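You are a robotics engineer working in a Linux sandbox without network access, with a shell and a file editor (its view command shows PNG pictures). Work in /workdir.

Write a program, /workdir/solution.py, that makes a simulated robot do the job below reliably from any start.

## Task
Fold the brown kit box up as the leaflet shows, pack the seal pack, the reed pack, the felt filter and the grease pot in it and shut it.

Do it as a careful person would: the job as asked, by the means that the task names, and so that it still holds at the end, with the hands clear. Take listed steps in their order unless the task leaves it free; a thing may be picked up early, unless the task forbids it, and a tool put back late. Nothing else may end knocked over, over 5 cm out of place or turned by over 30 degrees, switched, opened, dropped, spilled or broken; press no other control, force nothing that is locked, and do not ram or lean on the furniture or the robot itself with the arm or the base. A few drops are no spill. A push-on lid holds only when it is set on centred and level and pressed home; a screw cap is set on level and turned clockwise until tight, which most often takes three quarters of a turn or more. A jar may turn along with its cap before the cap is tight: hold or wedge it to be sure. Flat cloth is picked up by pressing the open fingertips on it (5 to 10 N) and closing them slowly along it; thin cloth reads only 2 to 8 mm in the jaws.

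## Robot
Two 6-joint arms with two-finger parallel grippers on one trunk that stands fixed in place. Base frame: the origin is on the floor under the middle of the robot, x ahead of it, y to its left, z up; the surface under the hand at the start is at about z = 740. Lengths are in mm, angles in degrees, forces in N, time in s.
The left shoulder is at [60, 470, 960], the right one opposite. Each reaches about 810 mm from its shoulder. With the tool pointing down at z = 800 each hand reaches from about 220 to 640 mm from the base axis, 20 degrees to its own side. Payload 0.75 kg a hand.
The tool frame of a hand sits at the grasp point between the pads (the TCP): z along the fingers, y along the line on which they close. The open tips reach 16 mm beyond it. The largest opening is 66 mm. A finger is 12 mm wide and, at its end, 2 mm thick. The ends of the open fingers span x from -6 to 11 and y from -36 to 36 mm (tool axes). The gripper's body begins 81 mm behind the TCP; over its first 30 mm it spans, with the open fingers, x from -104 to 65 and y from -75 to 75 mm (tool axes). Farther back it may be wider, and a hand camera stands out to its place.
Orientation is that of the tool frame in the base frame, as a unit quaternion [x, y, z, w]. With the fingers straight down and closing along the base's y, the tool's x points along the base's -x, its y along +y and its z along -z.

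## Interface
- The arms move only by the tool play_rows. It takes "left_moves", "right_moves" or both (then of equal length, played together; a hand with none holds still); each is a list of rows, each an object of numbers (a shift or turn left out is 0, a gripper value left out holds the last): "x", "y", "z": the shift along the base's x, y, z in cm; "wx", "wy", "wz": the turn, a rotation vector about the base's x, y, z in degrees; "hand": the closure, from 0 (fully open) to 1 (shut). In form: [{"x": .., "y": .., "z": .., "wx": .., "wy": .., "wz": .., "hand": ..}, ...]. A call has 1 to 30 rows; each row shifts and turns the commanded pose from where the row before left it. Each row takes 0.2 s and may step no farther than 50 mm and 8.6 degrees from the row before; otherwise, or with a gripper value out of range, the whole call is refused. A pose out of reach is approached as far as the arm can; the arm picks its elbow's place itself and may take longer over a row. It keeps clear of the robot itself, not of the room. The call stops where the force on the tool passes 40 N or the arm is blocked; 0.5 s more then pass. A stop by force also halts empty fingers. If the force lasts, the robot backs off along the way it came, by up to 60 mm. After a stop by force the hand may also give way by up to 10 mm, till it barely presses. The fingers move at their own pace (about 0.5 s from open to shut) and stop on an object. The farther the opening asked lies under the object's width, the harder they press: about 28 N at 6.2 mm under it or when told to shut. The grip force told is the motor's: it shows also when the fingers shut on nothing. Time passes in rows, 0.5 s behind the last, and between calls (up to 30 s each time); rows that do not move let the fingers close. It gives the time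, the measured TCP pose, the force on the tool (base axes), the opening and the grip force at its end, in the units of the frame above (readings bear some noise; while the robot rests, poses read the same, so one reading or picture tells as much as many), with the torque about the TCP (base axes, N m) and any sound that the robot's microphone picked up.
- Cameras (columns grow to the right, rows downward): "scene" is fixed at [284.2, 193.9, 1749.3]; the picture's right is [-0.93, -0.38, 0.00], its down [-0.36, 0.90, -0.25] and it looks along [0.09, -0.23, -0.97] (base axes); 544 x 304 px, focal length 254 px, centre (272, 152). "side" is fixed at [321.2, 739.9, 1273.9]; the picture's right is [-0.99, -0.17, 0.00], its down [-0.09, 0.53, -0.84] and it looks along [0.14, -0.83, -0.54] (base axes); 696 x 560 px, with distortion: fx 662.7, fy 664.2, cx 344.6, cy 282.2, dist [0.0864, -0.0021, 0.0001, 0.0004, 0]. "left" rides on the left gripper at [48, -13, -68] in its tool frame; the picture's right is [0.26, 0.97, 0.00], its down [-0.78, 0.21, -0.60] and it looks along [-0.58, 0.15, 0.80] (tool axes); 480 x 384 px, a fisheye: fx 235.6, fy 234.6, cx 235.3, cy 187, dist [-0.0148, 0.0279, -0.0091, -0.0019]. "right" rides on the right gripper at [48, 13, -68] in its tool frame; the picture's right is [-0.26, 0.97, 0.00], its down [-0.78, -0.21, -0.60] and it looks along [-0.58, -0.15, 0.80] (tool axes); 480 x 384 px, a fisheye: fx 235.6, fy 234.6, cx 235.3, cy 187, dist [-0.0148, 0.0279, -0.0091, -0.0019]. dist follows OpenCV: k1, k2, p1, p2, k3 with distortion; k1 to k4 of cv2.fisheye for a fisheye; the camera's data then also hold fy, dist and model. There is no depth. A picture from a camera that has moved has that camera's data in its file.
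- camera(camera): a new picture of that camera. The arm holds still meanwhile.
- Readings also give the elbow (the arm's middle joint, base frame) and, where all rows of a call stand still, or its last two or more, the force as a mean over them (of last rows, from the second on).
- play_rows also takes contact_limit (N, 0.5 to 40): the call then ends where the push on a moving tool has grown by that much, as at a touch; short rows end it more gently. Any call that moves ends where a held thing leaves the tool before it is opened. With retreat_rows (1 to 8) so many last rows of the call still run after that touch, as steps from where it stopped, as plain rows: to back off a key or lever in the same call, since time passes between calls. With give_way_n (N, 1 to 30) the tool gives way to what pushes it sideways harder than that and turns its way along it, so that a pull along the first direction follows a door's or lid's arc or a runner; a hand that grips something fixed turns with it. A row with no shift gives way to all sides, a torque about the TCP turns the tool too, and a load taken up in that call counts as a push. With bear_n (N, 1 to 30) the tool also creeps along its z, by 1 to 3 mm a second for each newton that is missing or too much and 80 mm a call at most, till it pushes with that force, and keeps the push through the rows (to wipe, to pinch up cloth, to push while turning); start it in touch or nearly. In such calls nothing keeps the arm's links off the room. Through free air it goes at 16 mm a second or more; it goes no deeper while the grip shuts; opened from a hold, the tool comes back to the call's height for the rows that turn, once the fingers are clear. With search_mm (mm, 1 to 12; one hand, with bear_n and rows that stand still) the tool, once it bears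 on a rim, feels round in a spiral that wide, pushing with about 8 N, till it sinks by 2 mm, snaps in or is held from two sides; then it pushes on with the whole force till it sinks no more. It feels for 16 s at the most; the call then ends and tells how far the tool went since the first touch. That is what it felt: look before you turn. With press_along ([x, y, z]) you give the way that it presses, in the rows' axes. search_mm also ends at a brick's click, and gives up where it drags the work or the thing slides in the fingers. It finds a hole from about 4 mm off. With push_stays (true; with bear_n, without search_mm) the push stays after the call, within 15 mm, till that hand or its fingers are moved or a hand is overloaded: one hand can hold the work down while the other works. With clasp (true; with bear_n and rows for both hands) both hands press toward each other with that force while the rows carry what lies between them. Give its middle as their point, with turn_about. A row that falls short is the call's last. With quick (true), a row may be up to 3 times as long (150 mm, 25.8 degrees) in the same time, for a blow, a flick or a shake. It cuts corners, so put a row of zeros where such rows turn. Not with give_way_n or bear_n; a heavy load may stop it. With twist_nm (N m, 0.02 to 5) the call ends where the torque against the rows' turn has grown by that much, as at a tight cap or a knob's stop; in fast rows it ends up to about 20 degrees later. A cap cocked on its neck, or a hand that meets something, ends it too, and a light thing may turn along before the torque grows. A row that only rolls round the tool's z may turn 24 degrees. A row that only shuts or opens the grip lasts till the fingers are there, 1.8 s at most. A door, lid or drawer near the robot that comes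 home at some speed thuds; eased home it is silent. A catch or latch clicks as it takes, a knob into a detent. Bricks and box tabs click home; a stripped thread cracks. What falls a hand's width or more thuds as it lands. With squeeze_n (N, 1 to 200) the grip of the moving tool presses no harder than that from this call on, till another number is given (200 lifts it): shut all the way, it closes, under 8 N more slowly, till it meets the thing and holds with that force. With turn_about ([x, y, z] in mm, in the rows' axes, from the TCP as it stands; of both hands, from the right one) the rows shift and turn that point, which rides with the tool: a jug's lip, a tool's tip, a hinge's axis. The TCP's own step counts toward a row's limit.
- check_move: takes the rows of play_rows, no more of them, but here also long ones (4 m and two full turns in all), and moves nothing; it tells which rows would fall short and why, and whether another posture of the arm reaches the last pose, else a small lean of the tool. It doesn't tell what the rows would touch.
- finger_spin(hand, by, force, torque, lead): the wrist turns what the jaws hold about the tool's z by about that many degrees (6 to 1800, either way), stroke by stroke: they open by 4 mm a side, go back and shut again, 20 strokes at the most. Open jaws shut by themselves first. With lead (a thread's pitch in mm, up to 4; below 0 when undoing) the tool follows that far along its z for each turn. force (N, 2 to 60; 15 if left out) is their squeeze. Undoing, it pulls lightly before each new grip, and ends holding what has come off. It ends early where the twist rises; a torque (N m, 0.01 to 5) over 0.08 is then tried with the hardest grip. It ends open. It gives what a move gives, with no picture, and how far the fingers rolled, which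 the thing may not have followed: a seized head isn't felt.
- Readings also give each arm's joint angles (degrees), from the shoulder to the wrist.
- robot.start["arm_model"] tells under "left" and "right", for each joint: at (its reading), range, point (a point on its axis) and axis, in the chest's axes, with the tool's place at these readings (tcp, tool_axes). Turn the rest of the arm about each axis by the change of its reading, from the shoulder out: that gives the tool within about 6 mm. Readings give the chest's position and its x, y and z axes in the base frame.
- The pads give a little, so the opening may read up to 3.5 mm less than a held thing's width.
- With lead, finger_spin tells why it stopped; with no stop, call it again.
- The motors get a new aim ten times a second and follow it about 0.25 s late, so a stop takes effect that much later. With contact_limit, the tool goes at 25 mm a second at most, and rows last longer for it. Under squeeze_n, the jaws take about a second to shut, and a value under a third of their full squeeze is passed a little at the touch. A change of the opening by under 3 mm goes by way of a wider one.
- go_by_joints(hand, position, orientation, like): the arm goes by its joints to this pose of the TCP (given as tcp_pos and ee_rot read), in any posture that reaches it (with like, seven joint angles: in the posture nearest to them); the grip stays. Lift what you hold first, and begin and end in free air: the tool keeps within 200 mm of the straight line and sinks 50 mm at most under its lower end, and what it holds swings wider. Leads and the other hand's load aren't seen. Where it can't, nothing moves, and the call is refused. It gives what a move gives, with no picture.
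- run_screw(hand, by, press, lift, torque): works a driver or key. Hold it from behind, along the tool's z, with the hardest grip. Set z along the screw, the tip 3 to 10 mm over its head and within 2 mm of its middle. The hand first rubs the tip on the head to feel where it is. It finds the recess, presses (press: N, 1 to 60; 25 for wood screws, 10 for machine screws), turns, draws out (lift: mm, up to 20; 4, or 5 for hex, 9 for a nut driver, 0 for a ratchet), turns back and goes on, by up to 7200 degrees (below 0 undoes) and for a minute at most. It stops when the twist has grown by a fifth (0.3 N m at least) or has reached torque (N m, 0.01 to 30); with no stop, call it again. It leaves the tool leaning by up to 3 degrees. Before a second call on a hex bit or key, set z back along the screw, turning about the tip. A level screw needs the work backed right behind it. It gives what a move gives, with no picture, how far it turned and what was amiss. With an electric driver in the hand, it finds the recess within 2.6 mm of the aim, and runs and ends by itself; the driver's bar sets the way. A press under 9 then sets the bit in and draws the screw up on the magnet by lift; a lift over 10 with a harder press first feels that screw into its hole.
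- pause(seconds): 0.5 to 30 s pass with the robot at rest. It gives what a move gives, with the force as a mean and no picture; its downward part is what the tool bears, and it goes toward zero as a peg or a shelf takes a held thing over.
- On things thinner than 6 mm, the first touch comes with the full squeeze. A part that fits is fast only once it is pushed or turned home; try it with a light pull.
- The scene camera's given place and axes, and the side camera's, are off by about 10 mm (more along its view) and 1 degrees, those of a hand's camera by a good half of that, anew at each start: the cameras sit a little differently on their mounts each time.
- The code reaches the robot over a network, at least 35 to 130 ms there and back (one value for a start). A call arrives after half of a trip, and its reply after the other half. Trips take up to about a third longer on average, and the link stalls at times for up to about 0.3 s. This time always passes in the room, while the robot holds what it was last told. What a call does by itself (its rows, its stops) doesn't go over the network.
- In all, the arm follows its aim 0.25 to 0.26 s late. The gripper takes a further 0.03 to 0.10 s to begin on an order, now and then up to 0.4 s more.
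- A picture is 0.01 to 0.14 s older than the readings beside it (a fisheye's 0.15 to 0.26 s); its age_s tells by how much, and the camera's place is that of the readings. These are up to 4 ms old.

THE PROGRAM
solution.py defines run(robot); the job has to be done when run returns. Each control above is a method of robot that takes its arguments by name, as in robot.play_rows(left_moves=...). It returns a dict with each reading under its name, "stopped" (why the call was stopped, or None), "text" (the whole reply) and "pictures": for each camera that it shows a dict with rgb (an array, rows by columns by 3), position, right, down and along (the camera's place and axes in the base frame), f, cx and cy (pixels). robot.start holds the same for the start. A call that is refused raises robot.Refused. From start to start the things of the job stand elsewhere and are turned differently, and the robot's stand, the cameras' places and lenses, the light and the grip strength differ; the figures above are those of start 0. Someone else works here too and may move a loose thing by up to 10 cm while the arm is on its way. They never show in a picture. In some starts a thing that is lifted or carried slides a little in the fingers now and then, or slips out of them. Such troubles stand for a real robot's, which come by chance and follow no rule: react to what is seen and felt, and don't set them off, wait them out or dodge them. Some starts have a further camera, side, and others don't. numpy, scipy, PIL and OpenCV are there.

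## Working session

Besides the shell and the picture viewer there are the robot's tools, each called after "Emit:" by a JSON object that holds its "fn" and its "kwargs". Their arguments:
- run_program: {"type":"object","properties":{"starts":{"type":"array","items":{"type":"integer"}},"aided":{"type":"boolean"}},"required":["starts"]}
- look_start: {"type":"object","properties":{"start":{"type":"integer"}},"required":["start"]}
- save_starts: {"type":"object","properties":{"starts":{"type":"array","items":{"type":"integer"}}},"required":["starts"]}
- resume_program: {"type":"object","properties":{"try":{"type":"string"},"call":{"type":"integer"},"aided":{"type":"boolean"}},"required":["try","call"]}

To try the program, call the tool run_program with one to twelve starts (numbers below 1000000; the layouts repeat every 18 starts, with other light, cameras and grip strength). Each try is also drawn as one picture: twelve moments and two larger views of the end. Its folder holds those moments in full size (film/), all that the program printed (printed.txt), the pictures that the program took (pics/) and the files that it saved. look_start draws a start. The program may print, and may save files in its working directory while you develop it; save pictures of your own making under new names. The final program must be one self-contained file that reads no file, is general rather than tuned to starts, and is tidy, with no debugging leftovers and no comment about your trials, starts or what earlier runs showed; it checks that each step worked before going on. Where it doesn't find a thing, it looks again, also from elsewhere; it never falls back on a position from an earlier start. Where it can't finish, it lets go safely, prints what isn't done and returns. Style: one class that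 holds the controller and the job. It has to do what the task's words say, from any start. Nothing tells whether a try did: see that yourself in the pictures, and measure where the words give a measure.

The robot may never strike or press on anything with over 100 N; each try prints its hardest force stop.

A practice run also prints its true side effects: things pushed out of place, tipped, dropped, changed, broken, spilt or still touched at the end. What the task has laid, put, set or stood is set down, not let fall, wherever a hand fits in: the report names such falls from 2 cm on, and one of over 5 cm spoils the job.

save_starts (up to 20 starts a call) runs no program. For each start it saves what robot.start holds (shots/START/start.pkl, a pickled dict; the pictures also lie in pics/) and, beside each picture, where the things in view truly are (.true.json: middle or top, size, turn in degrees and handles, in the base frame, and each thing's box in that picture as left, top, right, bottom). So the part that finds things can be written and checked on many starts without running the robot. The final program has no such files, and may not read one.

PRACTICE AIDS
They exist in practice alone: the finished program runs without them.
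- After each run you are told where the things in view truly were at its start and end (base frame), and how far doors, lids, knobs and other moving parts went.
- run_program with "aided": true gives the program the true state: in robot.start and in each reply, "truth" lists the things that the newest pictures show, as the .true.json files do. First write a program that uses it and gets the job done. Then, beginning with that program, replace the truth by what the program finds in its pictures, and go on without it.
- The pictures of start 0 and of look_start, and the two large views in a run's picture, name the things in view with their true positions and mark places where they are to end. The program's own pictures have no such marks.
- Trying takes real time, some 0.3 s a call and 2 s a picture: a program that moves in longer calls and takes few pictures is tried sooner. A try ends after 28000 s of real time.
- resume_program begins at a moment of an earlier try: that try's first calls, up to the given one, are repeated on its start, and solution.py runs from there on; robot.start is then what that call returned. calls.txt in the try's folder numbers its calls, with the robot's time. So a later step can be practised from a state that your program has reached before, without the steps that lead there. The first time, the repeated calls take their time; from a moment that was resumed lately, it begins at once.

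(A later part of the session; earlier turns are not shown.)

```bash
cd /workdir && sed -n 330,720p kit.py
```

```text
    index, face, normal, at = index[outer], face[outer], normal[outer], at[outer]
    steps = np.arange(-radius - 5, radius + 5.1, 0.5)
    card, bench, warmth = (sample(image, at[:, None] + normal[:, None] * steps[:, None])
                           for image in (view.card, view.bench, view.warmth))
    k, fall = np.arange(10, len(steps) - 10), np.roll(warmth, 2, axis=1) - np.roll(warmth, -2, axis=1)
    strength = np.maximum(card[:, k - 5], card[:, k - 9]) * np.minimum(bench[:, k + 7], bench[:, k + 10]) * fall[:, k]
    strength *= np.exp(-(steps[k] / radius) ** 2 / 2)
    near = k[np.argmax(strength, axis=1), None] + np.arange(-4, 5)
    weight = np.take_along_axis(fall, near, axis=1)
    weight = np.maximum(weight - 0.4 * weight.max(axis=1, keepdims=True), 1e-6)
    found, target = strength.max(axis=1) > 6, at + normal * np.average(steps[near], 1, weight)[:, None]
    return index[found], face[found], normal[found], target[found]


def edge_misses(view, points, edges):
    index, face, normal, target = edges
    return np.sum((project(view, points[index, face, 0]) - target) * normal, axis=1)


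def climb(score, start, steps, rounds):
    """Change one number at a time while the score grows, in steps that halve from round to round."""
    best, top = np.array(start, float), score(np.array(start, float))
    for size in 0.5 ** np.arange(rounds):
        moved = True
        while moved:
            moved = False
            for step in np.concatenate([np.diag(steps), -np.diag(steps)]) * size:
                while (value := score(best + step)) > top:
                    best, top, moved = best + step, value, True
    return best, top


def softened(misses, scale):
    """Misses whose squares grow only slowly beyond `scale`."""
    return np.sign(misses) * scale * np.sqrt(np.log1p((misses / scale) ** 2))


def filled(view, mask):
    """The patches of a mask together with the print and the labels that they enclose, wholly or in part."""
    mask = cv2.morphologyEx(mask.astype(np.uint8), cv2.MORPH_CLOSE, np.ones((3, 3)))
    patches = cv2.findContours(mask, cv2.RETR_LIST, cv2.CHAIN_APPROX_SIMPLE)[0]
    inside = cover(view, [cv2.convexHull(patch)[:, 0] for patch in patches])
    count, labels = cv2.connectedComponents(view.white.astype(np.uint8))
    enclosed = np.bincount(labels[inside], minlength=count) > 0.25 * np.bincount(labels.ravel())
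    return inside | enclosed[labels] & view.white


def thing_evidence(view, thing):
    """How much each pixel speaks for belonging to a thing: 1 for its own colour, -1 for bench and card."""
    patches = {colour: filled(view, getattr(view, colour)) for colour in ("blue", "green", "red")}
    # where a green rim blurs into its white label, it has the colour of the bench
    blurred = cv2.dilate((patches["green"] & view.white).astype(np.uint8), np.ones((7, 7))) > 0
    ground = (view.bench | view.card) & ~(blurred | view.green)
    coloured = np.any(list(patches.values()), axis=0)
    own = patches[thing.colour] if thing.colour in patches else filled(view, view.white & ~coloured) & ~coloured
    return np.select([ground, own, coloured, view.white], [-1, 1, -0.5, 0.4], 0)


def thing_cover(view, thing, place, floor=0.0):
    return cover(view, [cv2.convexHull(project(view, thing_points(thing, place, floor)).astype(np.float32))[:, 0]])


def spot(view, thing):
    """The places where a picture shows this thing, each with a figure for how well it shows there."""
    evidence, found = thing_evidence(view, thing), []
    plan = sample(evidence == 1, project(view, BENCH_GRID + thing.height * UP)) > 0.5
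    _, _, sizes, middles = cv2.connectedComponentsWithStats(plan.astype(np.uint8))
    for column, row in middles[(sizes[:, 4] > 60) & (sizes[:, 4] < 1800)].astype(int):
        fits = [climb(lambda place: evidence[thing_cover(view, thing, place)].sum(), [*BENCH_GRID[row, column, :2], yaw],
                      [8, 8, 16], 5) for yaw in ([0] if is_round(thing) else [0, 45, 90, 135])]
        place, match = max(fits, key=lambda fit: fit[1])
        inside = thing_cover(view, thing, place)
        distance = cv2.distanceTransform((~inside).astype(np.uint8), cv2.DIST_L2, 3)
        around = evidence[(distance > 1.5) & (distance < 2.5 + np.sqrt(inside.sum()) / 8)]
        if match > max(80, 0.6 * inside.sum()) and np.mean(around == 1) < 0.15 and np.mean(around == -1) > 0.35:
            found.append((match * (match / inside.sum() * np.mean(around == -1)) ** 4, place))
    return found


# ---------------------------------------------------------------- the job
# Where each hand looks at the blank from: x, y towards its own side, height, lean ahead and inward, roll.
SURVEY = [(440, 170, 150, 10, 12, -150), (400, 200, 110, 0, 0, -70), (380, 230, 200, 0, 0, 0), (430, 180, 100, -15, 45, 0),
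          (370, 60, 120, -5, 12, 10), (440, 150, 70, 0, 10, 40), (330, 40, 130, 0, 20, 90), (430, -70, 130, 12, 33, 90),
          (520, 90, 110, 0, 33, 85)]
# Where a hand looks for a thing from: x, y, lean ahead.
LOOKOUTS = [(x, y, lean) for x, lean in ((310, 0), (440, 14), (560, 30)) for y in (-450, -270, -90, 90, 270, 450)]

# Where the box is to stand: x, y towards the lid's side, and how far the lid is turned away from the robot.
FOR_SIDE = {"far": (420, -55, 0), "near": (445, -50, 0)}
FOR_FRONT, FOR_LID, FOR_PACKING = (436, -52, 0), (430, -65, 0), (375, 0, 90)

# Heights through which a fingertip takes the edge of a flat panel; it starts slowly so as not to slip off.
RISE = 5.5 * (1.045 ** np.arange(60) - 1)

# Stages of rolling the inner wall in: v and z of the outer fingertip, lean, opening, push inward and push down.
ROLL = [(-105, 28, 48, OPEN, 2, 0), (-83, 36, 48, 56, 8, 2), (-83, 37, 39, 30, 8, 11), (-83, 32, 26, 30, 6, 10), (-83, 20, 15, 30, 4, 5)]


class Setback(Exception):
    """A step did not go as it should."""


class KitBoxJob:
    def __init__(self, robot):
        self.robot, self.reading = robot, robot.start
        self.arms = {hand: SimpleNamespace(offset=np.zeros(6)) for hand in HANDS}
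        for hand in HANDS:
            self.adopt(hand)
        self.mounts = {}
        for camera, picture in robot.start["pictures"].items():
            origin, axes = forward(camera, self.joints(camera))[:2] if camera in HANDS else (np.zeros(3), np.eye(3))
            self.mounts[camera] = SimpleNamespace(
                place=axes.T @ (picture["position"] - origin), error=np.zeros(6),
                axes=axes.T @ np.array([picture["right"], picture["down"], picture["along"]]).T)
        self.lid_side, self.place = 1, np.array([440.0, 0, 0])  # 1: at yaw 0 the lid is towards the left arm
        self.angles = {name: 0.0 for name in PANELS if name not in ("base", "wall top")}
        self.folding, self.latched = {}, False  # the angles that the fold in hand is to leave; whether the tabs are home
        self.places, self.heard, self.carrying = {}, "", None

    # ------------------------------------------------------------ the job
    def steps(self):
        return [("find the flat box", self.calibrate), ("make room on the bench", self.make_room),
                ("fold up one side", self.fold_side), ("fold up the other side", self.fold_side),
                *[(f"turn in the {side} front ear", partial(self.fold_ear, "front", side)) for side in SIDES],
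                ("roll the front wall in", self.fold_front),
                *[(f"turn in the {side} back ear", partial(self.fold_ear, "back", side)) for side in SIDES],
                *[(f"fold the {side} wing", partial(self.fold_wing, side)) for side in SIDES],
                ("fold the flap", self.fold_flap), ("raise the back wall", self.fold_back),
                *[(f"pack the {name}", partial(self.pack, name)) for name in THINGS],
                ("check the packing", self.check_packing), ("shut the lid", self.shut)]

    def run(self):
        steps = self.steps()
        while steps and self.attempt(*steps[0]):
            steps.pop(0)
        self.attempt("take the hands away", self.home)
        print("Not done: " + ", ".join(what for what, _ in steps) if steps else "The box is folded, packed and shut.")

    def attempt(self, what, step):
        for _ in range(7):
            try:
                step()
                self.folding = {}
                return True
            except (Setback, self.robot.Refused) as trouble:
                print(f"Trying to {what}: {trouble}")
                self.recover()
        return False

    def recover(self):
        """Put down what is carried, let go of the card and see how the box now stands."""
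        for action in (self.put_back, self.let_go, self.look_at_box):
            try:
                action()
            except (Setback, self.robot.Refused) as trouble:
                print(f"While letting go: {trouble}")

    def let_go(self):
        for hand in HANDS:
            now = self.aimed(hand)
            if now.tip[2] < BENCH + 150:
                now = Pose(now.tip, now.axes, 35 if 0.5 < self.measured(hand).gap < 25 else now.gap)
                self.go(hand, now, now, now, now._replace(tip=now.tip - 30 * now.axes[:, 2]), squeeze_n=200)

    # ------------------------------------------------------------ moving the arms
    def joints(self, hand):
        q = np.array(self.reading[f"{hand}_joint angles"])[[0, 1, 3, 4, 5, 6]]
        return q * [-1, 1, 1, -1, 1, -1] if hand == "left" else q

    def measured(self, hand):
        return pose_at(hand, self.joints(hand) + self.arms[hand].offset, self.reading[f"{hand}_opening"])

    def aimed(self, hand):
        arm = self.arms[hand]
        return pose_at(hand, arm.aim + arm.offset, arm.gap)._replace(push=arm.push)

    def adopt(self, hand):
        """Take the measured pose as the aim, as the robot does at the start and after a stop."""
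        arm, q = self.arms[hand], self.joints(hand)
        arm.aim, arm.drift, arm.gap, arm.push = q, np.zeros(6), self.reading[f"{hand}_opening"], np.zeros(3)
        arm.command = self.resting_command(hand)

    def resting_command(self, hand):
        self.arms[hand].anchored = False
        q = self.joints(hand)
        return (*forward(hand, q - SAG * moments(hand, q, np.zeros(3))[0])[:2], self.reading[f"{hand}_opening"])

    def command(self, hand, aim, gap, push):
        """The TCP, axes and opening to ask for so that the joints get to `aim` against their sag and friction."""
        arm, (weight, effort) = self.arms[hand], moments(hand, aim, push)
        arm.drift = np.clip(arm.drift + (aim - arm.aim) / 0.15, -1, 1)
        arm.aim, arm.gap, arm.push = aim, gap, push
        drag = arm.drift * (DRAG + DRAG_PER_LOAD * np.abs(effort - weight))
        return (*forward(hand, aim + GIVE * effort - SAG * weight + drag)[:2], gap)

    def leeway(self, hand, pose):
        return spare(inverse(hand, pose) - self.arms[hand].offset)

    def rows(self, commands):
        """The rows from the hands' last commands to these, as many as their limits call for."""
        steps = {hand: np.r_[(tcp - self.arms[hand].command[0]) / 10, turn_between(self.arms[hand].command[1], axes)]
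                 for hand, (tcp, axes, _) in commands.items()}
        count = 1 + int(max(max(np.linalg.norm(s[:3]) / 4.5, np.linalg.norm(s[3:]) / 8.4) for s in steps.values()))
        rows = {}
        for hand, (tcp, axes, gap) in commands.items():
            arm, row = self.arms[hand], dict(zip(("x", "y", "z", "wx", "wy", "wz"), (steps[hand] / count).tolist()))
            if abs(gap - arm.command[2]) > 3.2 or gap == 0 != arm.command[2]:
                row["hand"] = float(np.clip(1 - gap / OPEN, 0, 1))
            arm.command = tcp, axes, gap if "hand" in row else arm.command[2]
            rows[f"{hand}_moves"] = row
        return [rows] * count

    def play(self, tracks, **options):
        """Play a list of (joint angles, gap, push) for each hand."""
        for hand, track in tracks.items():
            if any(np.any(q < JOINT_MIN + 2) or np.any(q > JOINT_MAX - 2) for q, _, _ in track):
                raise Setback(f"the {hand} arm cannot reach")
        plan = [{hand: self.command(hand, *step) for hand, step in zip(tracks, steps)} for steps in zip(*tracks.values())]
        while plan:
            idle = {hand: arm.command for hand, arm in self.arms.items()}
            rows, left = [], []
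            while plan and len(rows) < 27:
                new = self.rows(plan[0])
                rows, left, plan = rows + new, left + [plan] * len(new), plan[1:]
            self.reading = self.robot.play_rows(**{key: [row[key] for row in rows] for key in rows[0]}, **options)
            self.heard += self.reading["text"]
            stopped = self.reading["stopped"]
            if stopped and "left the tool" in stopped and not self.carrying:
                # card that folds between the fingers is taken for a thing that slips out of them
                row = re.search(r"row (\d+)", self.reading["text"])
                plan = [{**idle, **commands} for commands in left[min(int(row[1]), len(left) - 1) if row else -1]]
                for hand, arm in self.arms.items():
                    arm.command = self.resting_command(hand)
            elif stopped or "out of reach" in self.reading["text"]:
                for hand in HANDS:
                    self.adopt(hand)
                raise Setback(f"a move was stopped: {stopped}")

    def move(self, paths, step=20.0, turn=6.0, **options):
        """Move hands in straight lines through their lists of poses, by at most `step` and `turn` a row."""
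        last, tracks = {hand: self.aimed(hand) for hand in paths}, {hand: [] for hand in paths}
        for goals in zip(*paths.values()):
            legs = {hand: (goal.tip - last[hand].tip, turn_between(last[hand].axes, goal.axes))
                    for hand, goal in zip(paths, goals)}
            count = 1 + int(max(max(np.linalg.norm(d) / step, np.linalg.norm(w) / turn) for d, w in legs.values()))
            for (hand, (d, w)), goal in zip(legs.items(), goals):
                for t in np.arange(1, count + 1) / count:
                    pose = Pose(last[hand].tip + t * d, turned(t * w) @ last[hand].axes, goal.gap)
                    push = last[hand].push + t * (goal.push - last[hand].push)
                    tracks[hand].append((inverse(hand, pose) - self.arms[hand].offset, goal.gap, push))
                last[hand] = goal
        self.play(tracks, **options)

    def go(self, hand, *poses, **options):
        self.move({hand: poses}, **options)

    def swing(self, goals):
        """Take hands through free air to new poses: the tips go straight, the wrists turn the way their joints allow."""
        tracks, ends = {}, {hand: inverse(hand, goal) - self.arms[hand].offset for hand, goal in goals.items()}
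        count = 2 + int(max(max(np.linalg.norm(goals[hand].tip - self.aimed(hand).tip) / 30,
                                np.linalg.norm(ends[hand] - self.arms[hand].aim) / 4.5) for hand in goals))
        for hand, goal in goals.items():
            arm = self.arms[hand]
            way = list(zip(np.linspace(self.aimed(hand).tip, goal.tip, count + 1)[1:],
                           np.linspace(arm.aim, ends[hand], count + 1)[1:] + arm.offset))
            joints = [inverse(hand, Pose(tip, forward(hand, q)[1], 0)) for tip, q in way]
            if min(spare(q - arm.offset) for q in joints) < -1:
                joints = [with_wrist_set(hand, tip, q) for tip, q in way]
            tracks[hand] = [(q - arm.offset, goal.gap, goal.push) for q in joints]
        self.play(tracks)

    def anchor(self, hand):
        """Give the robot the command anew as a whole pose, so that rows start from a known one."""
        tcp, axes, _ = self.arms[hand].command
        self.arms[hand].anchored = True
        self.reading = self.robot.go_by_joints(hand=hand, position=tcp.tolist(),
                                               orientation=Rotation.from_matrix(axes).as_quat().tolist())

    def wait(self, seconds):
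        self.reading = self.robot.pause(seconds=seconds)
        self.heard += self.reading["text"]

    def rise(self, hand, height=90):
        """Ease off any push, then go straight up."""
        now = self.aimed(hand)
        poses = [raised(now, 2 * (1 - t), push=now.push * t) for t in (0.66, 0.33, 0)] if now.push.any() else []
        for level in (min(height, 90), height):
            if now.tip[2] < BENCH + level - 5:
                now = within_reach(hand, Pose(np.r_[now.tip[:2], BENCH + level], now.axes, now.gap))
                poses.append(now)
        if poses:
            self.go(hand, *poses)
        if not self.arms[hand].anchored:
            self.anchor(hand)

    def travel(self, hand, goal, height=90):
        """Go to a pose from above."""
        self.rise(hand, height)
        self.swing({hand: within_reach(hand, raised(goal, max(0, BENCH + height - goal.tip[2])))})
        if goal.tip[2] < BENCH + height:
            self.go(hand, goal)

    def home(self):
        for hand in HANDS:
            self.rise(hand, 220)
        self.swing({hand: home_pose(hand) for hand in HANDS})

    # ------------------------------------------------------------ places on the box
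    @property
    def hand(self):
        """The hands at the two ends of the box."""
        return dict(zip(("back", "front"), list(HANDS)[::self.lid_side]))

    def frame(self, place=None):
        x, y, yaw = self.place if place is None else place
        return np.array([x, y, BENCH]), about_z(yaw) * [1, self.lid_side, 1]

    def local(self, point):
        origin, axes = self.frame()
        return (point - origin) @ axes

    def station(self, x, y, turn):
        return np.array([x, y * self.lid_side, -turn * self.lid_side], float)

    def pose(self, point, fingers, camera, gap=0.0, finger=None, push=(0, 0, 0), place=None):
        """A pose from box coordinates: the tips' middle is at `point`, or else the tip that lies towards `finger`."""
        origin, axes = self.frame(place)
        tip, tool = bench_pose(origin * [1, 1, 0] + axes @ point, axes @ fingers, axes @ camera, gap)[:2]
        if finger is not None:
            tip = tip - tool[:, 1] * gap / 2 * np.sign(tool[:, 1] @ axes @ finger)
        return Pose(tip, tool, gap, axes @ push)

    def box_points(self, place=None, angles=None):
        origin, axes = self.frame(place)
        return box_shape(tuple({**self.angles, **(angles or {})}.items())) @ axes.T + origin

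    # ------------------------------------------------------------ looking
    def view(self, camera):
        picture = self.robot.camera(camera=camera)["pictures"][camera]
        return self.seen(camera, picture, self.joints(camera) if camera in HANDS else None)

    def seen(self, camera, picture, joints):
        view = SimpleNamespace(camera=camera, lens=picture, joints=joints, **colours(picture["rgb"]))
        view.evidence = view.card.astype(np.int8) - (view.bench | view.white)
        return self.placed(view)

    def placed(self, view):
        """Give a view its camera's place and axes, by what is known of the errors of joints and mounts."""
        mount, origin, axes = self.mounts[view.camera], np.zeros(3), np.eye(3)
        if view.joints is not None:
            origin, axes = forward(view.camera, view.joints + self.arms[view.camera].offset)[:2]
        view.place = origin + axes @ (mount.place + mount.axes @ mount.error[:3])
        view.axes = axes @ mount.axes @ turned(mount.error[3:])
        return view

    def box_match(self, views, place, angles=None):
        """Pixels of card less pixels of bench that the box would cover."""
        points = self.box_points(place, angles)
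        return sum(float(view.evidence[box_cover(view, points)].sum()) for view in views)

    def box_shows(self, views):
        covered = sum(box_cover(view, self.box_points()).sum() for view in views)
        return self.box_match(views, self.place) > 0.45 * covered

    def find_blank(self, views):
        fits = []
        for self.lid_side in (1, -1):
            fits += [(*climb(partial(self.box_match, views), [440, y, 0], [32, 32, 12], 5), self.lid_side) for y in (-90, 90)]
        self.place, _, self.lid_side = max(fits, key=lambda fit: fit[1])
        return self.box_shows(views)

    def calibrate(self):
        self.home()
        self.wait(0.5)
        views = [self.view(camera) for camera in ("scene", *HANDS)]
        from_above = self.find_blank(views[:1])
        views += self.survey()
        if from_above:
            self.check_unmoved()
        elif not self.find_blank(views):
            raise Setback("the flat box is not to be seen")
        self.fit_errors(views)
        for name in THINGS:
            self.note(name, views[1:])

    def survey(self):
        views, middle = [], np.clip(self.place[1] + 70 * self.lid_side, -150, 150)
        for hand, s in HANDS.items():
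            for x, y, z, ahead, inward, camera in SURVEY:
                pose = bench_pose([x, s * y + middle * (1 if s * middle > 0 else 0.4), z], leaning(ahead, -s * inward),
                                  [-cos(camera), -s * sin(camera), 0], OPEN)
```

```bash
cd /workdir && sed -n 720,1060p kit.py
```

```text
                                  [-cos(camera), -s * sin(camera), 0], OPEN)
                self.swing({hand: within_reach(hand, pose)})
                self.wait(0.5)
                views.append(self.view(hand))
            self.home()
        return views

    def fit_errors(self, views):
        """Find the errors of the joints' readings and of the cameras' mounts from views of the flat blank."""
        def apply(x):
            for i, hand in enumerate(HANDS):
                self.arms[hand].offset, self.mounts[hand].error = x[12 * i:12 * i + 12].reshape(2, 6).copy()
            self.mounts["scene"].error, self.place = x[24:30].copy(), x[30:].copy()
            for view in views:
                self.placed(view)

        usual = np.r_[[2, 0.5, 0.7, 4, 1.5, 4, 4, 4, 7, 0.5, 0.5, 0.5] * 2, 8, 8, 14, 0.8, 0.8, 0.8, 30, 30, 5]
        misses = self.fit_edges(views, apply, np.r_[np.zeros(30), self.place], usual, (40, 24, 12, 6, 3, 3))
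        if len(misses) < 60 * len(views) or np.median(misses) > 0.6:
            raise Setback("the pictures of the flat box do not agree")

    def fit_edges(self, views, apply, start, usual, radii):
        """Adjust the numbers that `apply` sets till the box's outline lies on the edges in the pictures."""
        def misses(x):
            apply(x)
            points = self.box_points()
            return np.concatenate([edge_misses(view, points, found) for view, found in zip(views, edges)])

        best = start
        for radius in radii:
            apply(best)
            edges = [box_edges(view, self.box_points(), radius) for view in views]
            best = least_squares(lambda x: np.r_[softened(misses(x), radius / 4), 2.5 * (x - start) / usual], best,
                                 x_scale=usual, max_nfev=8).x
        return np.abs(misses(best))

    def look_at_box(self):
        """Stand back and find the box's place and the angles of its creases."""
        for x, y, z in ((-45, 185, 220), (-10, 130, 280)):
            origin, axes = self.frame()
            middle = (origin + 40 * axes[:, 1]) * [1, 1, 0]
            for height in (90, z):
                for hand in sorted(HANDS, key=lambda hand: -self.aimed(hand).tip[2]):
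                    self.rise(hand, min(height, self.box_points()[..., 2].max() - BENCH + 40))
            self.swing({hand: within_reach(hand, bench_pose(middle + [x, s * y, z], leaning(0, -8 * s), -U, 0))
                        for hand, s in HANDS.items()})
            self.wait(1.0)
            if self.track([self.view(camera) for camera in ("scene", *HANDS)]):
                return
        raise Setback("the box is not to be seen")

    def track(self, views):
        def apply(x):
            self.place, self.angles = x[:3].copy(), dict(zip(self.angles, x[3:]))

        def match(x):
            doubt = 4 * np.abs(x[3:] - after) + 50 * np.maximum(np.minimum(2 * after, 0) - x[3:], 0)
            return self.box_match(views, x[:3], dict(zip(expected, x[3:]))) - doubt.sum()

        known, expected = np.r_[self.place, list(self.angles.values())], self.folding
        before, after = np.array([self.angles[name] for name in expected]), np.array(list(expected.values()), float)
        fits = [climb(match, np.r_[self.place, after + t * (before - after)], np.r_[8, 8, 3, [12] * len(after)], 3)
                for t in ((0, 0.5, 1) if expected else (0,))]
        best = max(fits, key=lambda fit: fit[1])[0]
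        start = np.r_[best[:3], list({**self.angles, **dict(zip(expected, best[3:]))}.values())]
        misses = self.fit_edges(views, apply, start, np.r_[20, 20, 5, [2.0] * len(self.angles)], (8, 4, 3))
        if len(misses) > 50 and np.median(misses) < 1.2 and self.box_shows(views):
            return True
        apply(known)
        return False

    def check_unmoved(self):
        """A glance from above before a hand comes down: someone else may have moved the box."""
        match = partial(self.box_match, [self.view("scene")])
        place, best = climb(match, self.place, [16, 16, 4], 3)
        if np.linalg.norm(place[:2] - self.place[:2]) > 12 and match(self.place) < 0.97 * best:
            self.place = place
            raise Setback("the box has been moved")

    def check_fold(self, slack):
        self.look_at_box()
        for name, angle in self.folding.items():
            if angle > 0 and self.angles[name] < angle - slack:
                raise Setback(f"the {name} stands at {self.angles[name]:.0f} degrees")

    # ------------------------------------------------------------ holding and moving the box
    def hold(self, hand, u, v, fingers, camera, newtons=25):
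        """Press the shut fingertips on flat card."""
        pose = within_reach(hand, self.pose([u, v, 5], fingers, camera))
        self.travel(hand, raised(pose, 70))
        self.check_unmoved()
        self.go(hand, *[pose._replace(push=-newtons * t * UP) for t in np.linspace(0, 1, 5)], step=9)

    def steady(self, newtons=18):
        """The front hand rests the backs of its fingers on the front wall."""
        hand, pose = self.hand["front"], self.pose([0, -58, 51], leaning(0, 56), -U)
        self.travel(hand, raised(pose, 35))
        self.check_unmoved()
        self.go(hand, *[pose._replace(push=-newtons * t * UP) for t in np.linspace(0, 1, 4)], step=9)

    def handles(self):
        """The ways in which a hand can take the box by an upright wall."""
        if self.latched:
            return [(self.hand["front"], partial(self.pose, [0, -78, 25], leaning(0, 0), -U))]
        return [(self.hand[end], partial(self.pose, [92 * s, 20 * t, 25], leaning(0, -28 * t), -t * V))
                for side, s in SIDES.items() for end, t in ENDS.items() if self.angles[f"{side} side"] > 70]

    def bring_box(self, station, tolerance=(8, 12, 3)):
        """Slide the box to a station, or as near to it as a hand can take it."""
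        def progress(handle):
            hand, at = handle
            return np.cumprod([self.leeway(hand, at(place=place)) > 0 and clearance(at(place=place), STAND) > 4 for place in way]).sum()

        for _ in range(3):
            way = np.linspace(self.place, self.station(*station), 11)
            handle = max(self.handles(), key=progress, default=None)
            if np.all(np.abs(way[-1] - way[0]) < tolerance) or not handle or progress(handle) < 3:
                return
            (hand, at), goal = handle, way[progress(handle) - 1]
            other = "left" if hand == "right" else "right"
            self.travel(other, home_pose(other), 220)
            self.travel(hand, raised(at(40), 50))
            self.check_unmoved()
            self.go(hand, at(40), at(40), at(0), at(0), at(0))
            self.place = goal
            self.go(hand, at(0), step=8, turn=2)
            self.go(hand, at(0), at(40), at(40), at(40))
            self.look_at_box()

    # ------------------------------------------------------------ folding
    def at_edge(self, name, along, fingers, camera, angle=0.0, strut=0.0, lift=0.0, below=0.0, beyond=0.0):
        """Open jaws whose outer fingertip meets a panel's free edge, pushing along the panel and across it.

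        `fingers` lists their direction at the start and, if that is another, once the panel is upright.
        """
        out = PANELS[name].out
        radial, normal = out * cos(angle) + UP * sin(angle), UP * cos(angle) - out * sin(angle)
        point = on_panel(name, {name: angle}, width(name), along) - below * (UP if angle < 90 else radial)
        way = fingers[0] + np.interp(angle, [30, 90], [0, 1]) * (fingers[-1] - fingers[0])
        return self.pose(point + beyond * out + UP, way, camera, OPEN, out, lift * normal - strut * radial)

    def lag(self, hand):
        return self.local(self.measured(hand).tip) - self.local(self.aimed(hand).tip)

    def engage(self, hand, at, preload):
        """Feel for the bench with the outer fingertip and slide it against the panel's edge. Gives the height felt."""
        self.go(hand, at(below=-12, beyond=8), at(beyond=8), at(beyond=8, lift=-5), step=7)
        height = np.clip(self.lag(hand)[2] - 0.5, -1, 3)
        self.go(hand, at(below=-height - 1, beyond=8),
                *[at(strut=strut, lift=-4, below=-height) for strut in (3, 3, preload / 2, preload)], step=3.5)
        return height

    def prise(self, hand, name, at, upto, preload=16):
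        """Break a flat panel's crease by lifting its edge with the friction of the fingertip."""
        self.travel(hand, at(below=-25, beyond=8))
        for _ in range(3):
            height = self.engage(hand, at, preload)
            self.go(hand, *[at(a, preload, min(5, a / 2), -height) for a in np.degrees(RISE / width(name)) if a < upto], step=9)
            caught = self.lag(hand) @ PANELS[name].out > -0.55 * preload
            self.go(hand, at(upto, preload / 2), at(upto), at(below=-width(name) * sin(upto), beyond=10))
            if caught:
                return
        raise Setback(f"the fingertip slips off the {name}")

    def fold_up(self, hand, name, at, upto, press, dwell, prised=30):
        """Sweep a panel over with the outer finger and hold it there."""
        start = self.angles[name] - 30
        if self.angles[name] < 8:
            self.prise(hand, name, at, prised)
        else:
            self.travel(hand, at(max(start, 0), below=-25, beyond=8))
        if start < 7:
            self.engage(hand, at, 13)
        self.go(hand, *[at(a, np.interp(a, [30, 70], [13, 0]), 4, np.interp(a, [7, 50], [6, 12]))
                        for a in np.linspace(7, 70, 12) if a > start],
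                *[at(a, 0, np.interp(a, [upto - 23, upto], [4, press]), 12) for a in np.linspace(70, upto, 12)], step=9)
        self.wait(dwell)
        self.go(hand, at(upto, below=12), at(0.8 * upto, below=12), at(0.55 * upto, below=10, beyond=4),
                at(0.55 * upto, below=-35, beyond=15), step=15)

    def fold_side(self):
        """Fold up a side that is still down, by the hand that has most room for it."""
        def edge(side, end):
            s, t = SIDES[side], ENDS[end]
            skew = about_z(6 * s * t)
            return partial(self.at_edge, f"{side} side", 42 * t, [skew @ leaning(-7 * s, -30 * t)], skew @ V * -t)

        def room(way):
            poses = [edge(*way)(angle, beyond=10) for angle in (0, 150)]
            return min(min(3 * self.leeway(self.hand[way[1]], pose), clearance(pose, STAND) - 15) for pose in poses)

        sides = [side for side in SIDES if self.angles[f"{side} side"] < 78]
        if sides:
            self.bring_box(FOR_SIDE[sides[0]])
            side, end = max(((side, end) for side in sides for end in ENDS), key=room)
            t = ENDS[end]
            self.hold(self.hand["back" if end == "front" else "front"], 0, 0, leaning(8, 30 * t), t * V)
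            self.folding = {f"{side} side": 91, f"{side} front ear": -30, f"{side} back ear": -30}
            self.fold_up(self.hand[end], f"{side} side", edge(side, end), upto=153, press=20, dwell=20)
            self.check_fold(12)

    def fold_ear(self, end, side):
        """Take an ear between the jaws and turn it about its crease."""
        hand, s, t, name = self.hand[end], SIDES[side], ENDS[end], f"{side} {end} ear"

        def at(angle, gap, push=0.0):
            point = partial(on_panel, name, {name: angle, f"{side} side": 88}, along=118 * s)
            grip = point(44, off=-1.5)
            camera = (point(0, off=-1.5) - grip) * [-s, -s, 0]
            return within_reach(hand, self.pose(grip, leaning(0, -4 * t), camera, gap, push=push * (point(44, off=-2.5) - grip)))

        if end == "front":
            self.bring_box(FOR_FRONT, (18, 20, 4))
            self.hold(self.hand["back"], 0, 100, leaning(8, -30), -V, 15)
        else:
            self.bring_box(FOR_LID)
            self.steady()
        self.folding, start = {name: 85}, np.clip(self.angles[name] - 12, -22, 60)
        self.travel(hand, at(start, 60))
        self.go(hand, *[at(a, 12, 1.5) for a in np.linspace(start, 142, 12)], at(142, 5, 2), step=12, turn=7)
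        self.wait(15)
        self.go(hand, at(120, 20), at(100, 30), at(80, 30))
        self.check_fold(20)

    def behind(self, name, angles, reach, under=0.0, off=0.0, push=1.5, lean=50.0, gap=0.0):
        """The inner fingertip at a panel's outer face, `reach` from its crease and `under` farther along the finger's back."""
        point, out = partial(on_panel, name, angles, reach), PANELS[name].out
        slope = max(sum(angles.values()), 90 - lean + FLARE)
        return self.pose(point() + off * out - under * (UP * sin(slope) + out * cos(slope)), leaning(0, -lean * out[1]), -U,
                         gap, -out, point(off=-push) - point())

    def fold_front(self):
        """Stand the front wall up, roll the inner wall over the ears and press its tabs into their slots."""
        if self.angles["front wall"] < 78 or self.angles["inner wall"] < 160:
            self.bring_box(FOR_FRONT, (18, 20, 4))
            if on_panel("inner wall", self.angles, width("inner wall"))[2] < 16:
                self.bend_inner_wall()
            self.hold(self.hand["back"], 0, 52, leaning(8, -33), -V, 20)
            self.folding, self.heard = {"front wall": 90, "inner wall": 178}, ""
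            self.roll_front()
            self.hook_tabs()
            self.check_fold(18)
        for newtons in (22, 30):
            if self.heard.count("click") < 2:
                self.steady(newtons)
                self.wait(3)
                self.check_fold(18)
        if self.heard.count("click") < 2:
            raise Setback("the tabs did not click")
        self.latched = True

    def bend_inner_wall(self):
        """Bend the inner wall up so far that the fingers get under it."""
        self.hold(self.hand["back"], 0, 52, leaning(8, -33), -V)
        self.folding = {"front wall": 0, "inner wall": 34}
        at = partial(self.at_edge, "inner wall", 0, [leaning(0, 9), leaning(0, 15)], -U)
        self.fold_up(self.hand["front"], "inner wall", at, upto=75, press=4, dwell=2, prised=45)
        self.check_fold(20)

    def raise_front(self):
        """Get the shut fingers under the inner wall and lift it, opening them as room grows beneath."""
        def at(wall, off=0.0):
            return self.behind("inner wall", {"front wall": wall, "inner wall": min(self.angles["inner wall"], 45)},
                               width("inner wall"), min(24, 8 + wall), off, 2, lean=48, gap=np.interp(wall, [30, 70], [0, OPEN]))

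        hand, start = self.hand["front"], max(self.angles["front wall"], 0)
        self.travel(hand, at(start, off=40))
        self.go(hand, *[at(wall) for wall in np.linspace(start, 88, 16)], step=10)

    def roll_front(self):
        """The outer fingertip stands the front wall up and keeps it there while the inner one rolls the inner wall over."""
        def at(v, z, lean, gap, inward, down):
            return self.pose([0, v, z], leaning(0, lean), -U, gap, -V, inward * V - down * UP)

        hand = self.hand["front"]
        if self.angles["front wall"] < 35:
            self.raise_front()
        else:
            self.travel(hand, at(-185, 28, 48, OPEN, 0, 0))
        self.go(hand, *[at(*stage) for pair in zip(ROLL, ROLL[1:]) for stage in np.linspace(*pair, 8)], step=8)

    def hook_tabs(self):
        """Pinch the two walls together and ease the grip, till the tabs have sunk into their slots and hold."""
        def at(v, z, gap, lift=0.0, lean=-2):
            return self.pose([0, v, z], leaning(0, lean), -U, gap, push=lift * UP)

        hand = self.hand["front"]
        self.go(hand, at(-68, 21, 30, 3, -8), *[at(-83 + gap / 2, 21, gap, 4, -6) for gap in (22, 22, 22, 15, 15, 15)])
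        for z in (21, 13, 13, 13, 13, 13):
            self.go(hand, *[at(-78, z, 0, 4)] * 8, squeeze_n=200)
            self.go(hand, *[at(-78, z, 0, -14)] * 15, squeeze_n=9)
            self.go(hand, at(-78, z, 0), *[at(-76, z, 20)] * 3, *[at(-76, 11, 20)] * 6, *[at(-78, 12, 0)] * 6)
            if self.measured(hand).gap < 10:
                break
        self.go(hand, *[at(-78, 15, 36)] * 3, squeeze_n=200)

    def fold_wing(self, side):
        s, name = SIDES[side], f"{side} wing"
        self.bring_box(FOR_LID)
        self.travel(self.hand["back"], self.pose([100 * s, 300, 90], leaning(0, -18), -V, OPEN))
        self.hold(self.hand["front"], -5 - 15 * s, 182, leaning(14, 31), V)
        at = partial(self.at_edge, name, 222, [leaning(-7 * s, -18 - 7 * s), leaning(-7 * s, -20 - 5 * s)], -V)
        self.folding = {name: 91}
        self.fold_up(self.hand["back"], name, at, upto=153, press=7, dwell=20)
        self.check_fold(6)

    def fold_flap(self):
        self.bring_box(FOR_LID)
        self.travel(self.hand["back"], self.pose([0, 330, 90], leaning(0, -20), -V, OPEN))
        self.hold(self.hand["front"], 5, 192, leaning(14, 33), V)
        at = partial(self.at_edge, "flap", 0, [leaning(0, -9), leaning(0, -20)], -U)
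        self.folding = {"flap": 60}
        self.fold_up(self.hand["back"], "flap", at, upto=125, press=7, dwell=1)
        self.check_fold(15)

    def fold_back(self):
        self.bring_box(FOR_LID)
        self.steady()
        self.folding = {"back wall": 41, "lid": 0}
        if self.angles["back wall"] < 15:
            self.lift_lid()
        self.push_lid_up(15)
        self.wait(15)
        self.go(self.hand["back"], self.behind_lid(90, reach=30, off=222, push=0), step=25)
        self.rise(self.hand["back"], 230)
        self.check_fold(20)

    def lift_lid(self):
        """Break the back wall's crease by lifting the lid at a wing, which may turn between the lightly shut jaws."""
        def at(angle, gap):
            point = on_panel("near wing", {"back wall": angle, "near wing": 90}, 30, 197, -1.5)
            return self.pose(point, leaning(0, np.interp(angle, [0, 68], [-15, 8])), -V, gap)

        hand = self.hand["back"]
        self.travel(hand, at(0, 36))
        self.go(hand, at(0, 0), at(0, 0), at(0, 0), squeeze_n=8)
        self.go(hand, *[at(a, 0) for a in np.linspace(0, 68, 18)])
        self.wait(10)
        self.go(hand, at(55, 0), at(42, 0), at(32, 0), at(32, 36), at(32, 36), raised(at(32, 36), 60), squeeze_n=200)

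    def behind_lid(self, wall, lid=0.0, reach=153.0, off=2.0, **options):
```

```bash
cd /workdir && sed -n 1060,1302p kit.py; cat dev/aid.py
```

```text
    def behind_lid(self, wall, lid=0.0, reach=153.0, off=2.0, **options):
        return self.behind("lid", {"back wall": wall, "lid": lid}, reach, off=off, **options)

    def push_lid_up(self, start):
        hand = self.hand["back"]
        self.travel(hand, self.behind_lid(start, under=45, off=70), 215)
        self.go(hand, *[self.behind_lid(a, under=np.interp(a, [15, 60, 90], [45, 60, 55])) for a in np.arange(start, 91, 4)], step=18)
        self.go(hand, self.behind_lid(90, reach=45, push=3), step=9)

    def shut(self):
        """The back hand swings the lid down while the front hand tucks the flap in behind the front wall."""
        def at(lid, push=5.0):
            return self.behind_lid(91, lid, np.interp(lid, [0, 40, 90], [45, 48, 60]), off=0, push=push,
                                   lean=np.interp(lid, [40, 70, 90], [50, 30, 12]), gap=np.interp(lid, [0, 30], [0, OPEN]))

        def tuck(lid, flap, off=0.0, push=0.0):
            point = on_panel("flap", {"back wall": 90, "lid": lid, "flap": flap}, 26, 0, off)
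            return self.pose(point, leaning(0, 56), -U, push=push * V)

        front, back = self.hand["front"], self.hand["back"]
        self.bring_box(FOR_LID)
        self.steady()
        self.folding = {"back wall": 88, "lid": 92, "flap": 88}
        self.push_lid_up(32)
        self.go(back, *[at(lid) for lid in np.arange(0, 56, 2.5)])
        self.rise(front, 70)
        self.go(front, self.pose([0, -130, 75], leaning(0, 56), -U))
        self.go(back, at(60), at(64), at(67))
        self.go(front, tuck(67, 90, 35), tuck(67, 90, 10), tuck(67, 105, 0, 6), step=6)
        lids = np.linspace(67, 77, 6)
        self.move({front: [tuck(lid, 105, 0, 6) for lid in lids], back: [at(lid) for lid in lids]})
        self.go(front, self.pose([0, -110, 80], leaning(0, 56), -U))
        self.go(back, *[at(lid, 5 + (lid - 77) / 2) for lid in np.linspace(77, 92, 8)])
        self.wait(20)
        self.check_fold(6)

    # ------------------------------------------------------------ the things
    def note(self, name, views):
        """Note where a thing is, if one of these views shows it."""
        found = [find for view in views for find in spot(view, THINGS[name])]
        self.places.pop(name, None)
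        if found:
            self.places[name] = max(found, key=lambda find: find[0])[1]
        return bool(found)

    def look_for(self, name, hand):
        self.wait(0.5)
        return self.note(name, [self.view(hand)])

    def search(self, name, near):
        """Look over the bench for a thing, beginning near a point."""
        for x, y, lean in sorted(LOOKOUTS, key=lambda lookout: np.hypot(lookout[0] + 50 - near[0], lookout[1] - near[1])):
            hand = self.hand_for(y)
            self.travel(hand, within_reach(hand, bench_pose([x, y, 220], leaning(lean, 0), -U, OPEN)), 220)
            if self.look_for(name, hand):
                return
        raise Setback(f"the {name} is not to be seen")

    def hand_for(self, y):
        """The hand for this side of the bench; the other one gets out of its way."""
        hand, other = list(HANDS)[::1 if y > 0 else -1]
        if np.linalg.norm(self.aimed(other).tip - home_pose(other).tip) > 20:
            self.travel(other, home_pose(other), 220)
        return hand

    def obstacles(self, but):
        things = [thing_points(THINGS[name], place) for name, place in self.places.items() if name != but]
        return np.concatenate([STAND, self.box_points()[:, 0, 0], *things])

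    def in_box(self, name):
        u, v, _ = self.local(thing_points(THINGS[name], self.places[name])).T
        return np.abs(u).max() < 81 and -65 < v.min() and v.max() < 72

    def grasp_for(self, name, hand):
        """The most upright grasp across a thing that the arm reaches and that touches nothing else."""
        thing, (x, y, yaw), obstacles = THINGS[name], self.places[name], self.obstacles(name)
        floor = CARD if np.all(np.abs(self.local([x, y, BENCH])) < 90) else 0
        rolls = {roll: 0 for roll in range(0, 180, 20 if is_round(thing) else 180)}
        if not is_round(thing):
            rolls.update({90: 30} if thing.length < 60 else {-22: 15, 22: 15})
        now, options = self.aimed(hand).axes[:, 0], []
        for (roll, cost), flip, pitch, bank in product(rolls.items(), (0, 180), range(-40, 41, 4), (-10, -5, 0, 5, 10)):
            way = about_z(yaw + roll + flip)
            options.append((cost + abs(pitch) + 2.5 * abs(bank) + way[0, 0] - way[:, 0] @ now, way, pitch, bank))
        options.sort(key=lambda option: option[0])
        for gap, room in ((OPEN, 5), (min(thing.width + 12, OPEN), 1), (min(thing.width + 8, OPEN), -4)):
            for _, way, pitch, bank in options:
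                tips = [x, y, floor + 5 + gap / 2 * sin(abs(bank))] + 6 * sin(pitch) * way[:, 0]
                pose = bench_pose(tips, way @ leaning(pitch, bank), way[:, 0], gap)
                if self.leeway(hand, pose) > 1 and min(clearance(raised(pose, up), obstacles) for up in (0, 40)) > room:
                    return pose
        raise Setback(f"no hand can get at the {name}")

    def pick(self, name):
        """Close in on a thing, looking as the hand goes, and take it. Gives the hand and its pose."""
        thing, height = THINGS[name], 90
        if name not in self.places:
            self.search(name, self.aimed(min(HANDS, key=lambda hand: self.aimed(hand).tip[2])).tip)
        for _ in range(8):
            place = self.places[name]
            hand = self.hand_for(place[1])
            above = within_reach(hand, raised(self.grasp_for(name, hand), height))
            if height == 90:
                self.travel(hand, above, max(95, self.aimed(hand).tip[2] - BENCH))
            else:
                self.go(hand, above)
            if not self.look_for(name, hand):
                self.search(name, place)
                height = 90
                continue
            grasp = self.grasp_for(name, hand)
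            if np.linalg.norm((grasp.tip - above.tip)[:2]) > 12 or np.linalg.norm(turn_between(above.axes, grasp.axes)) > 25:
                height = 90
            elif height == 90:
                height = 35
            else:
                break
        else:
            raise Setback(f"the {name} does not keep its place")
        self.go(hand, raised(grasp, 25), grasp, grasp, step=6)
        grasp = grasp._replace(gap=0)
        self.go(hand, grasp, grasp, grasp, grasp)
        if not thing.width - 8 < self.measured(hand).gap < thing.length + 2:
            self.release(hand, thing)
            raise Setback(f"the {name} is not between the fingers")
        self.carrying = hand, grasp, thing
        return hand, grasp

    def check_held(self):
        hand, _, thing = self.carrying
        if self.measured(hand).gap < thing.width / 2:
            raise Setback("it slipped out of the fingers")

    def set_down(self, pose):
        hand, _, thing = self.carrying
        self.check_held()
        self.go(hand, raised(pose, 10), step=10)
        self.go(hand, pose, pose._replace(push=-3 * UP), step=3)
        self.release(hand, thing)

    def release(self, hand, thing):
        self.carrying, now = None, self.aimed(hand)
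        self.go(hand, *[Pose(now.tip, now.axes, min(max(thing.width, self.measured(hand).gap) + 10, OPEN))] * 4)
        self.rise(hand)

    def put_back(self):
        if self.carrying:
            hand, grasp, _ = self.carrying
            try:
                self.check_held()
                self.travel(hand, raised(grasp, 20), 75)
                self.set_down(grasp)
            finally:
                self.carrying = None

    def work_zone(self):
        """Points that the box and the hands will sweep over from now on."""
        origin, axes = self.frame(self.station(*FOR_LID))
        lanes = origin + np.arange(-350, 451, 20)[:, None] * axes[:, 1]
        ways = np.concatenate([np.linspace(self.place, self.station(*station), 5) for station in FOR_SIDE.values()])
        return np.concatenate([lanes, *[self.box_points(place)[::3, 0, 0] for place in ways]])[:, :2]

    def set_aside(self, name, hand, grasp):
        """Put the thing in the hand on a free part of the bench where it can be taken from straight above."""
        zone, (x, y, yaw) = self.work_zone(), self.places[name]
        others = [place[:2] for other, place in self.places.items() if other != name]
        spots = [np.array(point) for point in product(range(330, 600, 15), range(-560, 561, 15))]
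        for goal in sorted(spots, key=lambda point: np.hypot(*(point - [x, y]))):
            if (np.hypot(*(goal - SHOULDER[hand][:2])) > 545 or np.hypot(*(zone - goal).T).min() < THINGS[name].length / 2 + 55
                    or any(np.hypot(*(other - goal)) < 100 for other in others)):
                continue
            for turn in (0, 30, -30, 60, -60, 90, -90):
                way = about_z(turn)
                pose = Pose(np.r_[goal, 0] + way @ (grasp.tip - [x, y, 0]), way @ grasp.axes, 0)
                if self.leeway(hand, pose) > 3 and clearance(pose._replace(gap=OPEN), self.obstacles(name)) > 10:
                    self.travel(hand, raised(pose, 25), 40)
                    self.set_down(pose)
                    self.places[name] = np.r_[goal, yaw + turn]
                    if not self.look_for(name, hand):
                        self.search(name, goal)
                    return
        raise Setback(f"there is no free place for the {name}")

    def make_room(self):
        """Set aside the things that are in the way, and fetch those that lie too far out."""
        for name in THINGS:
            if name not in self.places:
                self.search(name, self.place)
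        for name, thing in THINGS.items():
            place = self.places[name][:2]
            if (np.hypot(*(self.work_zone() - place).T).min() < thing.length / 2 + 40
                    or min(np.hypot(*(shoulder[:2] - place)) for shoulder in SHOULDER.values()) > 610):
                self.set_aside(name, *self.pick(name))

    def pack(self, name):
        thing = THINGS[name]
        self.bring_box(FOR_PACKING, (10, 20, 6))
        for _ in range(3):
            hand, grasp = self.pick(name)
            if grasp.axes[2, 2] < -cos(9) and self.measured(hand).gap < thing.width + 1:
                break
            self.set_aside(name, hand, grasp)
        else:
            raise Setback(f"the {name} cannot be taken from above")
        slot = self.pose([-self.lid_side * thing.slot[0], thing.slot[1], CARD + 5], leaning(0, 0), -V)
        self.travel(hand, within_reach(hand, raised(slot, 67)), 75)
        self.check_held()
        self.check_unmoved()
        goal = within_reach(hand, slot._replace(tip=slot.tip - self.slid(hand, thing) * slot.axes[:, 0]))
        self.go(hand, raised(goal, 55))
        self.set_down(goal)
        if not self.look_for(name, hand):
            self.search(name, slot.tip)
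        askew = not is_round(thing) and abs(cos(self.places[name][2] - self.place[2])) > sin(15)
        if askew or np.abs(self.places[name] - slot.tip)[:2].max() > 7:
            raise Setback(f"the {name} does not lie at its place in the box")

    def slid(self, hand, thing):
        """How far along the fingers' width the thing in the hand is off their middle."""
        view, (tip, axes) = self.view(hand), self.measured(hand)[:2]
        evidence, yaw = thing_evidence(view, thing), np.degrees(np.arctan2(axes[1, 0], axes[0, 0]))

        def match(shift):
            x, y, z = tip + shift * axes[:, 0]
            return evidence[thing_cover(view, thing, [x, y, yaw], z - BENCH - 4)].mean()

        return max(range(-20, 21), key=match)

    def check_packing(self):
        """Look at all things once more, since putting one in may have disturbed another."""
        views = []
        for s in HANDS.values():
            hand = self.hand_for(s)
            above = bench_pose([self.place[0] - 10, self.place[1] + 25 * s, 140], leaning(0, 0), -U, OPEN)
            self.travel(hand, within_reach(hand, above), 140)
            self.wait(0.5)
            views.append(self.view(hand))
        for name in [name for name in THINGS if not (self.note(name, views) and self.in_box(name))]:
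            self.pack(name)


def run(robot):
    KitBoxJob(robot).run()
"""Development wrapper round kit.py: logging against the truth, snapshots for resuming."""
import sys,pickle,copy,traceback,inspect,os,time
sys.path[:0]=['/workdir','/workdir/dev']
import kit; from kit import *
np.set_printoptions(precision=1,suppress=True,linewidth=200)
class Count:
    def __init__(s,robot,job): s.r=robot; s.n=0; s.start=robot.start; s.Refused=robot.Refused; s.job=job
    def __getattr__(s,k):
        def f(**a):
            s.n+=1; o=getattr(s.r,k)(**a)
            if k=='camera': s.job.got(o)
            return o
        return f
SKIP=('robot','sim','logf','snaps','frames','data','first','last','peeks')
class Aid(KitBoxJob):
    sim=None; first=0; last=99; peeks=()
    def setup(s,resume=None,log='log.txt',**k):
        s.robot=Count(s.robot,s); s.logf=open(log,'w') if log else sys.stdout; s.snaps={}; s.frames=[]; s.true={}; s.data=[]; s.tp={}; s.stepno=0; kit.print=lambda *a:s.say('@ PRINT',*a); s.__dict__.update(k)
        if resume:
            s.__dict__.update(pickle.load(open(f'/workdir/runs/{resume[0]}/snaps.pkl','rb'))[resume[1]]); s.robot.n=resume[1]; s.first=s.stepno
        return s
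    def canon(s,n):
        n=n.replace('brown kit box ','').replace('lid wing','wing').replace('lid flap','flap');a,b=('far','near')[::s.lid_side]
        return n.replace('right',a).replace('left',b)
    def got(s,o):
        for t in o.get('truth',[]):
            if 'now' in t: s.true[s.canon(t['name'])]=(float(t['now']),s.robot.n)
            elif t['name'] in THINGS or t['name']=='brown kit box':
                n=t['name'];p=np.array([*t['centre'][:2],t['yaw'],t['centre'][2]-BENCH,t.get('tilt',0)],float)
                if n in s.tp and np.hypot(*(p-s.tp[n])[:2])>15: s.say('  > jump',s.robot.n,s.where(),n,s.tp[n],p)
                s.tp[n]=p
        if s.true.get('inner wall',[0,-1])[1]==s.robot.n: s.true['inner wall']=(s.true['inner wall'][0]+s.true.get('wall top',[0])[0],s.robot.n)
    def tbox(s):
        p=s.tp.get('brown kit box',np.zeros(3))[:3].copy(); p[2]=(p[2]+(180 if s.lid_side>0 else 0))%360-180; return p
    def say(s,*a): print(*a,file=s.logf,flush=True)
    def state(s): return copy.deepcopy({k:({a:b for a,b in v.items() if a!='pictures'} if k=='reading' else v) for k,v in s.__dict__.items() if k not in SKIP})
    def where(s):
        f=[f for f in inspect.stack(0) if f.filename.endswith('kit.py') and f.function not in('play','move','go','swing','<lambda>','view','<listcomp>')]; return f'{f[0].function}:{f[0].lineno}' if f else '-'
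    def steps(s): return super().steps()[s.first:s.last]
    def attempt(s,what,step):
        names=[w for w,_ in super().steps()]; s.stepno=names.index(what) if what in names else 99
        def f():
            s.snaps[s.robot.n]=s.state(); s.say(f"@{s.stepno} #{s.robot.n} {s.reading['clock']:.0f}s {what}")
            try: step()
            except Exception: s.say('@  at',' '.join(f'{f.name}:{f.lineno}' for f in traceback.extract_tb(sys.exc_info()[2]) if f.filename.endswith('kit.py')),'#',s.robot.n); raise
        return super().attempt(what,f)
    def play(s,tracks,**o):
        try: super().play(tracks,**o)
        except Setback as e:
            for h,t in tracks.items(): s.say('  range',h,np.min([q for q,*_ in t],0),np.max([q for q,*_ in t],0))
            raise
        finally:
            w=s.where();A=s.frame()[1]
            for h in tracks:
                m=s.measured(h);s.say(f"#{s.robot.n} {w} {'F' if h==s.hand['front'] else 'B'}",s.local(m.tip).round(),'e',(m.tip-s.aimed(h).tip)@A,'f',(s.reading[h+'_wrist_force']@A).round(),f'g{m.gap:.1f}')
                if min(q[4] for q,*_ in tracks[h])<16: s.say('  !! J5',w,h,round(min(q[4] for q,*_ in tracks[h])))
            x=[l for l in s.reading['text'].split('\n') if l and not l.startswith(('left_','right_','chest','clock','stops so')) and 'joints allow' not in l]
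            if x: s.say('  **',x)
            if s.sim:
                bad={f'{a}/{b}':round(f) for (a,b),f in s.sim.hits.items() if 'finger' not in a or 'finger' in b or s.sim.own[s.sim.gn.index(b)] or b=='plate'}; s.sim.hits={}
                if bad: s.say('  !! HIT',w,bad)
                s.frames.append((f'{s.robot.n} {w}',s.sim.d.qpos.copy()))
            else:
                s.snaps[s.robot.n]=s.state()
                if w.split(':')[0] in s.peeks: s.peek()
    def peek(s,cam='scene'):
        old=dict(s.true); s.robot.camera(camera=cam)
        s.say('   >>',s.tbox(),*[f'{k} {v[0]:.0f},' for k,v in s.true.items() if abs(v[0]-old.get(k,[0])[0])>.7])
    def view(s,camera):
        v=super().view(camera); v.n=s.robot.n; return v
    def keep(s,kind,views,*a): s.data.append((kind,s.state(),[(v.n,v.camera,{**v.lens,'rgb':cv2.imencode('.png',v.lens['rgb'])[1]},v.joints) for v in views],*a))
    def fit_errors(s,views):
        s.keep('cal',views)
        try: super().fit_errors(views)
        finally: s.say('@  cal',s.place,s.place-s.tbox())
    def wait(s,t):
        super().wait(t)
        if 'click' in s.reading['text']: s.say('  ** click in wait')
    def track(s,views):
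        expected=s.folding; s.keep('track',views,expected); ok=super().track(views); T={k:v[0] for k,v in s.true.items() if v[1]>s.robot.n-4}
        s.say('@  box',*([] if ok else['LOST']),s.place.round(),*([s.place-s.tbox()] if s.tp else[]),*[f'{k} {a:.0f}/{T.get(k,np.nan):.0f}' for k,a in s.angles.items() if k in expected or abs(a-T.get(k,a))>7]); return ok
    def note(s,name,views):
        if len(views)==1: s.keep('note',views,name)
        ok=super().note(name,views); t=s.tp.get(name,np.zeros(5))
        s.say('  thing',s.robot.n,name,*([s.places[name],(s.places[name]-t[:3]+90)%180-90] if ok else['NONE']),t[3:]); return ok
    def slid(s,*a): d=super().slid(*a); s.say('  slid',d); return d
    def guarded(s,f):
        try: f()
        except Exception: s.say('@ CRASH',traceback.format_exc()[-900:])
        s.say('@ end',s.robot.n,s.reading['clock'],round(time.process_time()))
        if not s.sim:
            for n in ('snaps','data'): pickle.dump(getattr(s,n),open(n+'.pkl','wb'))
```

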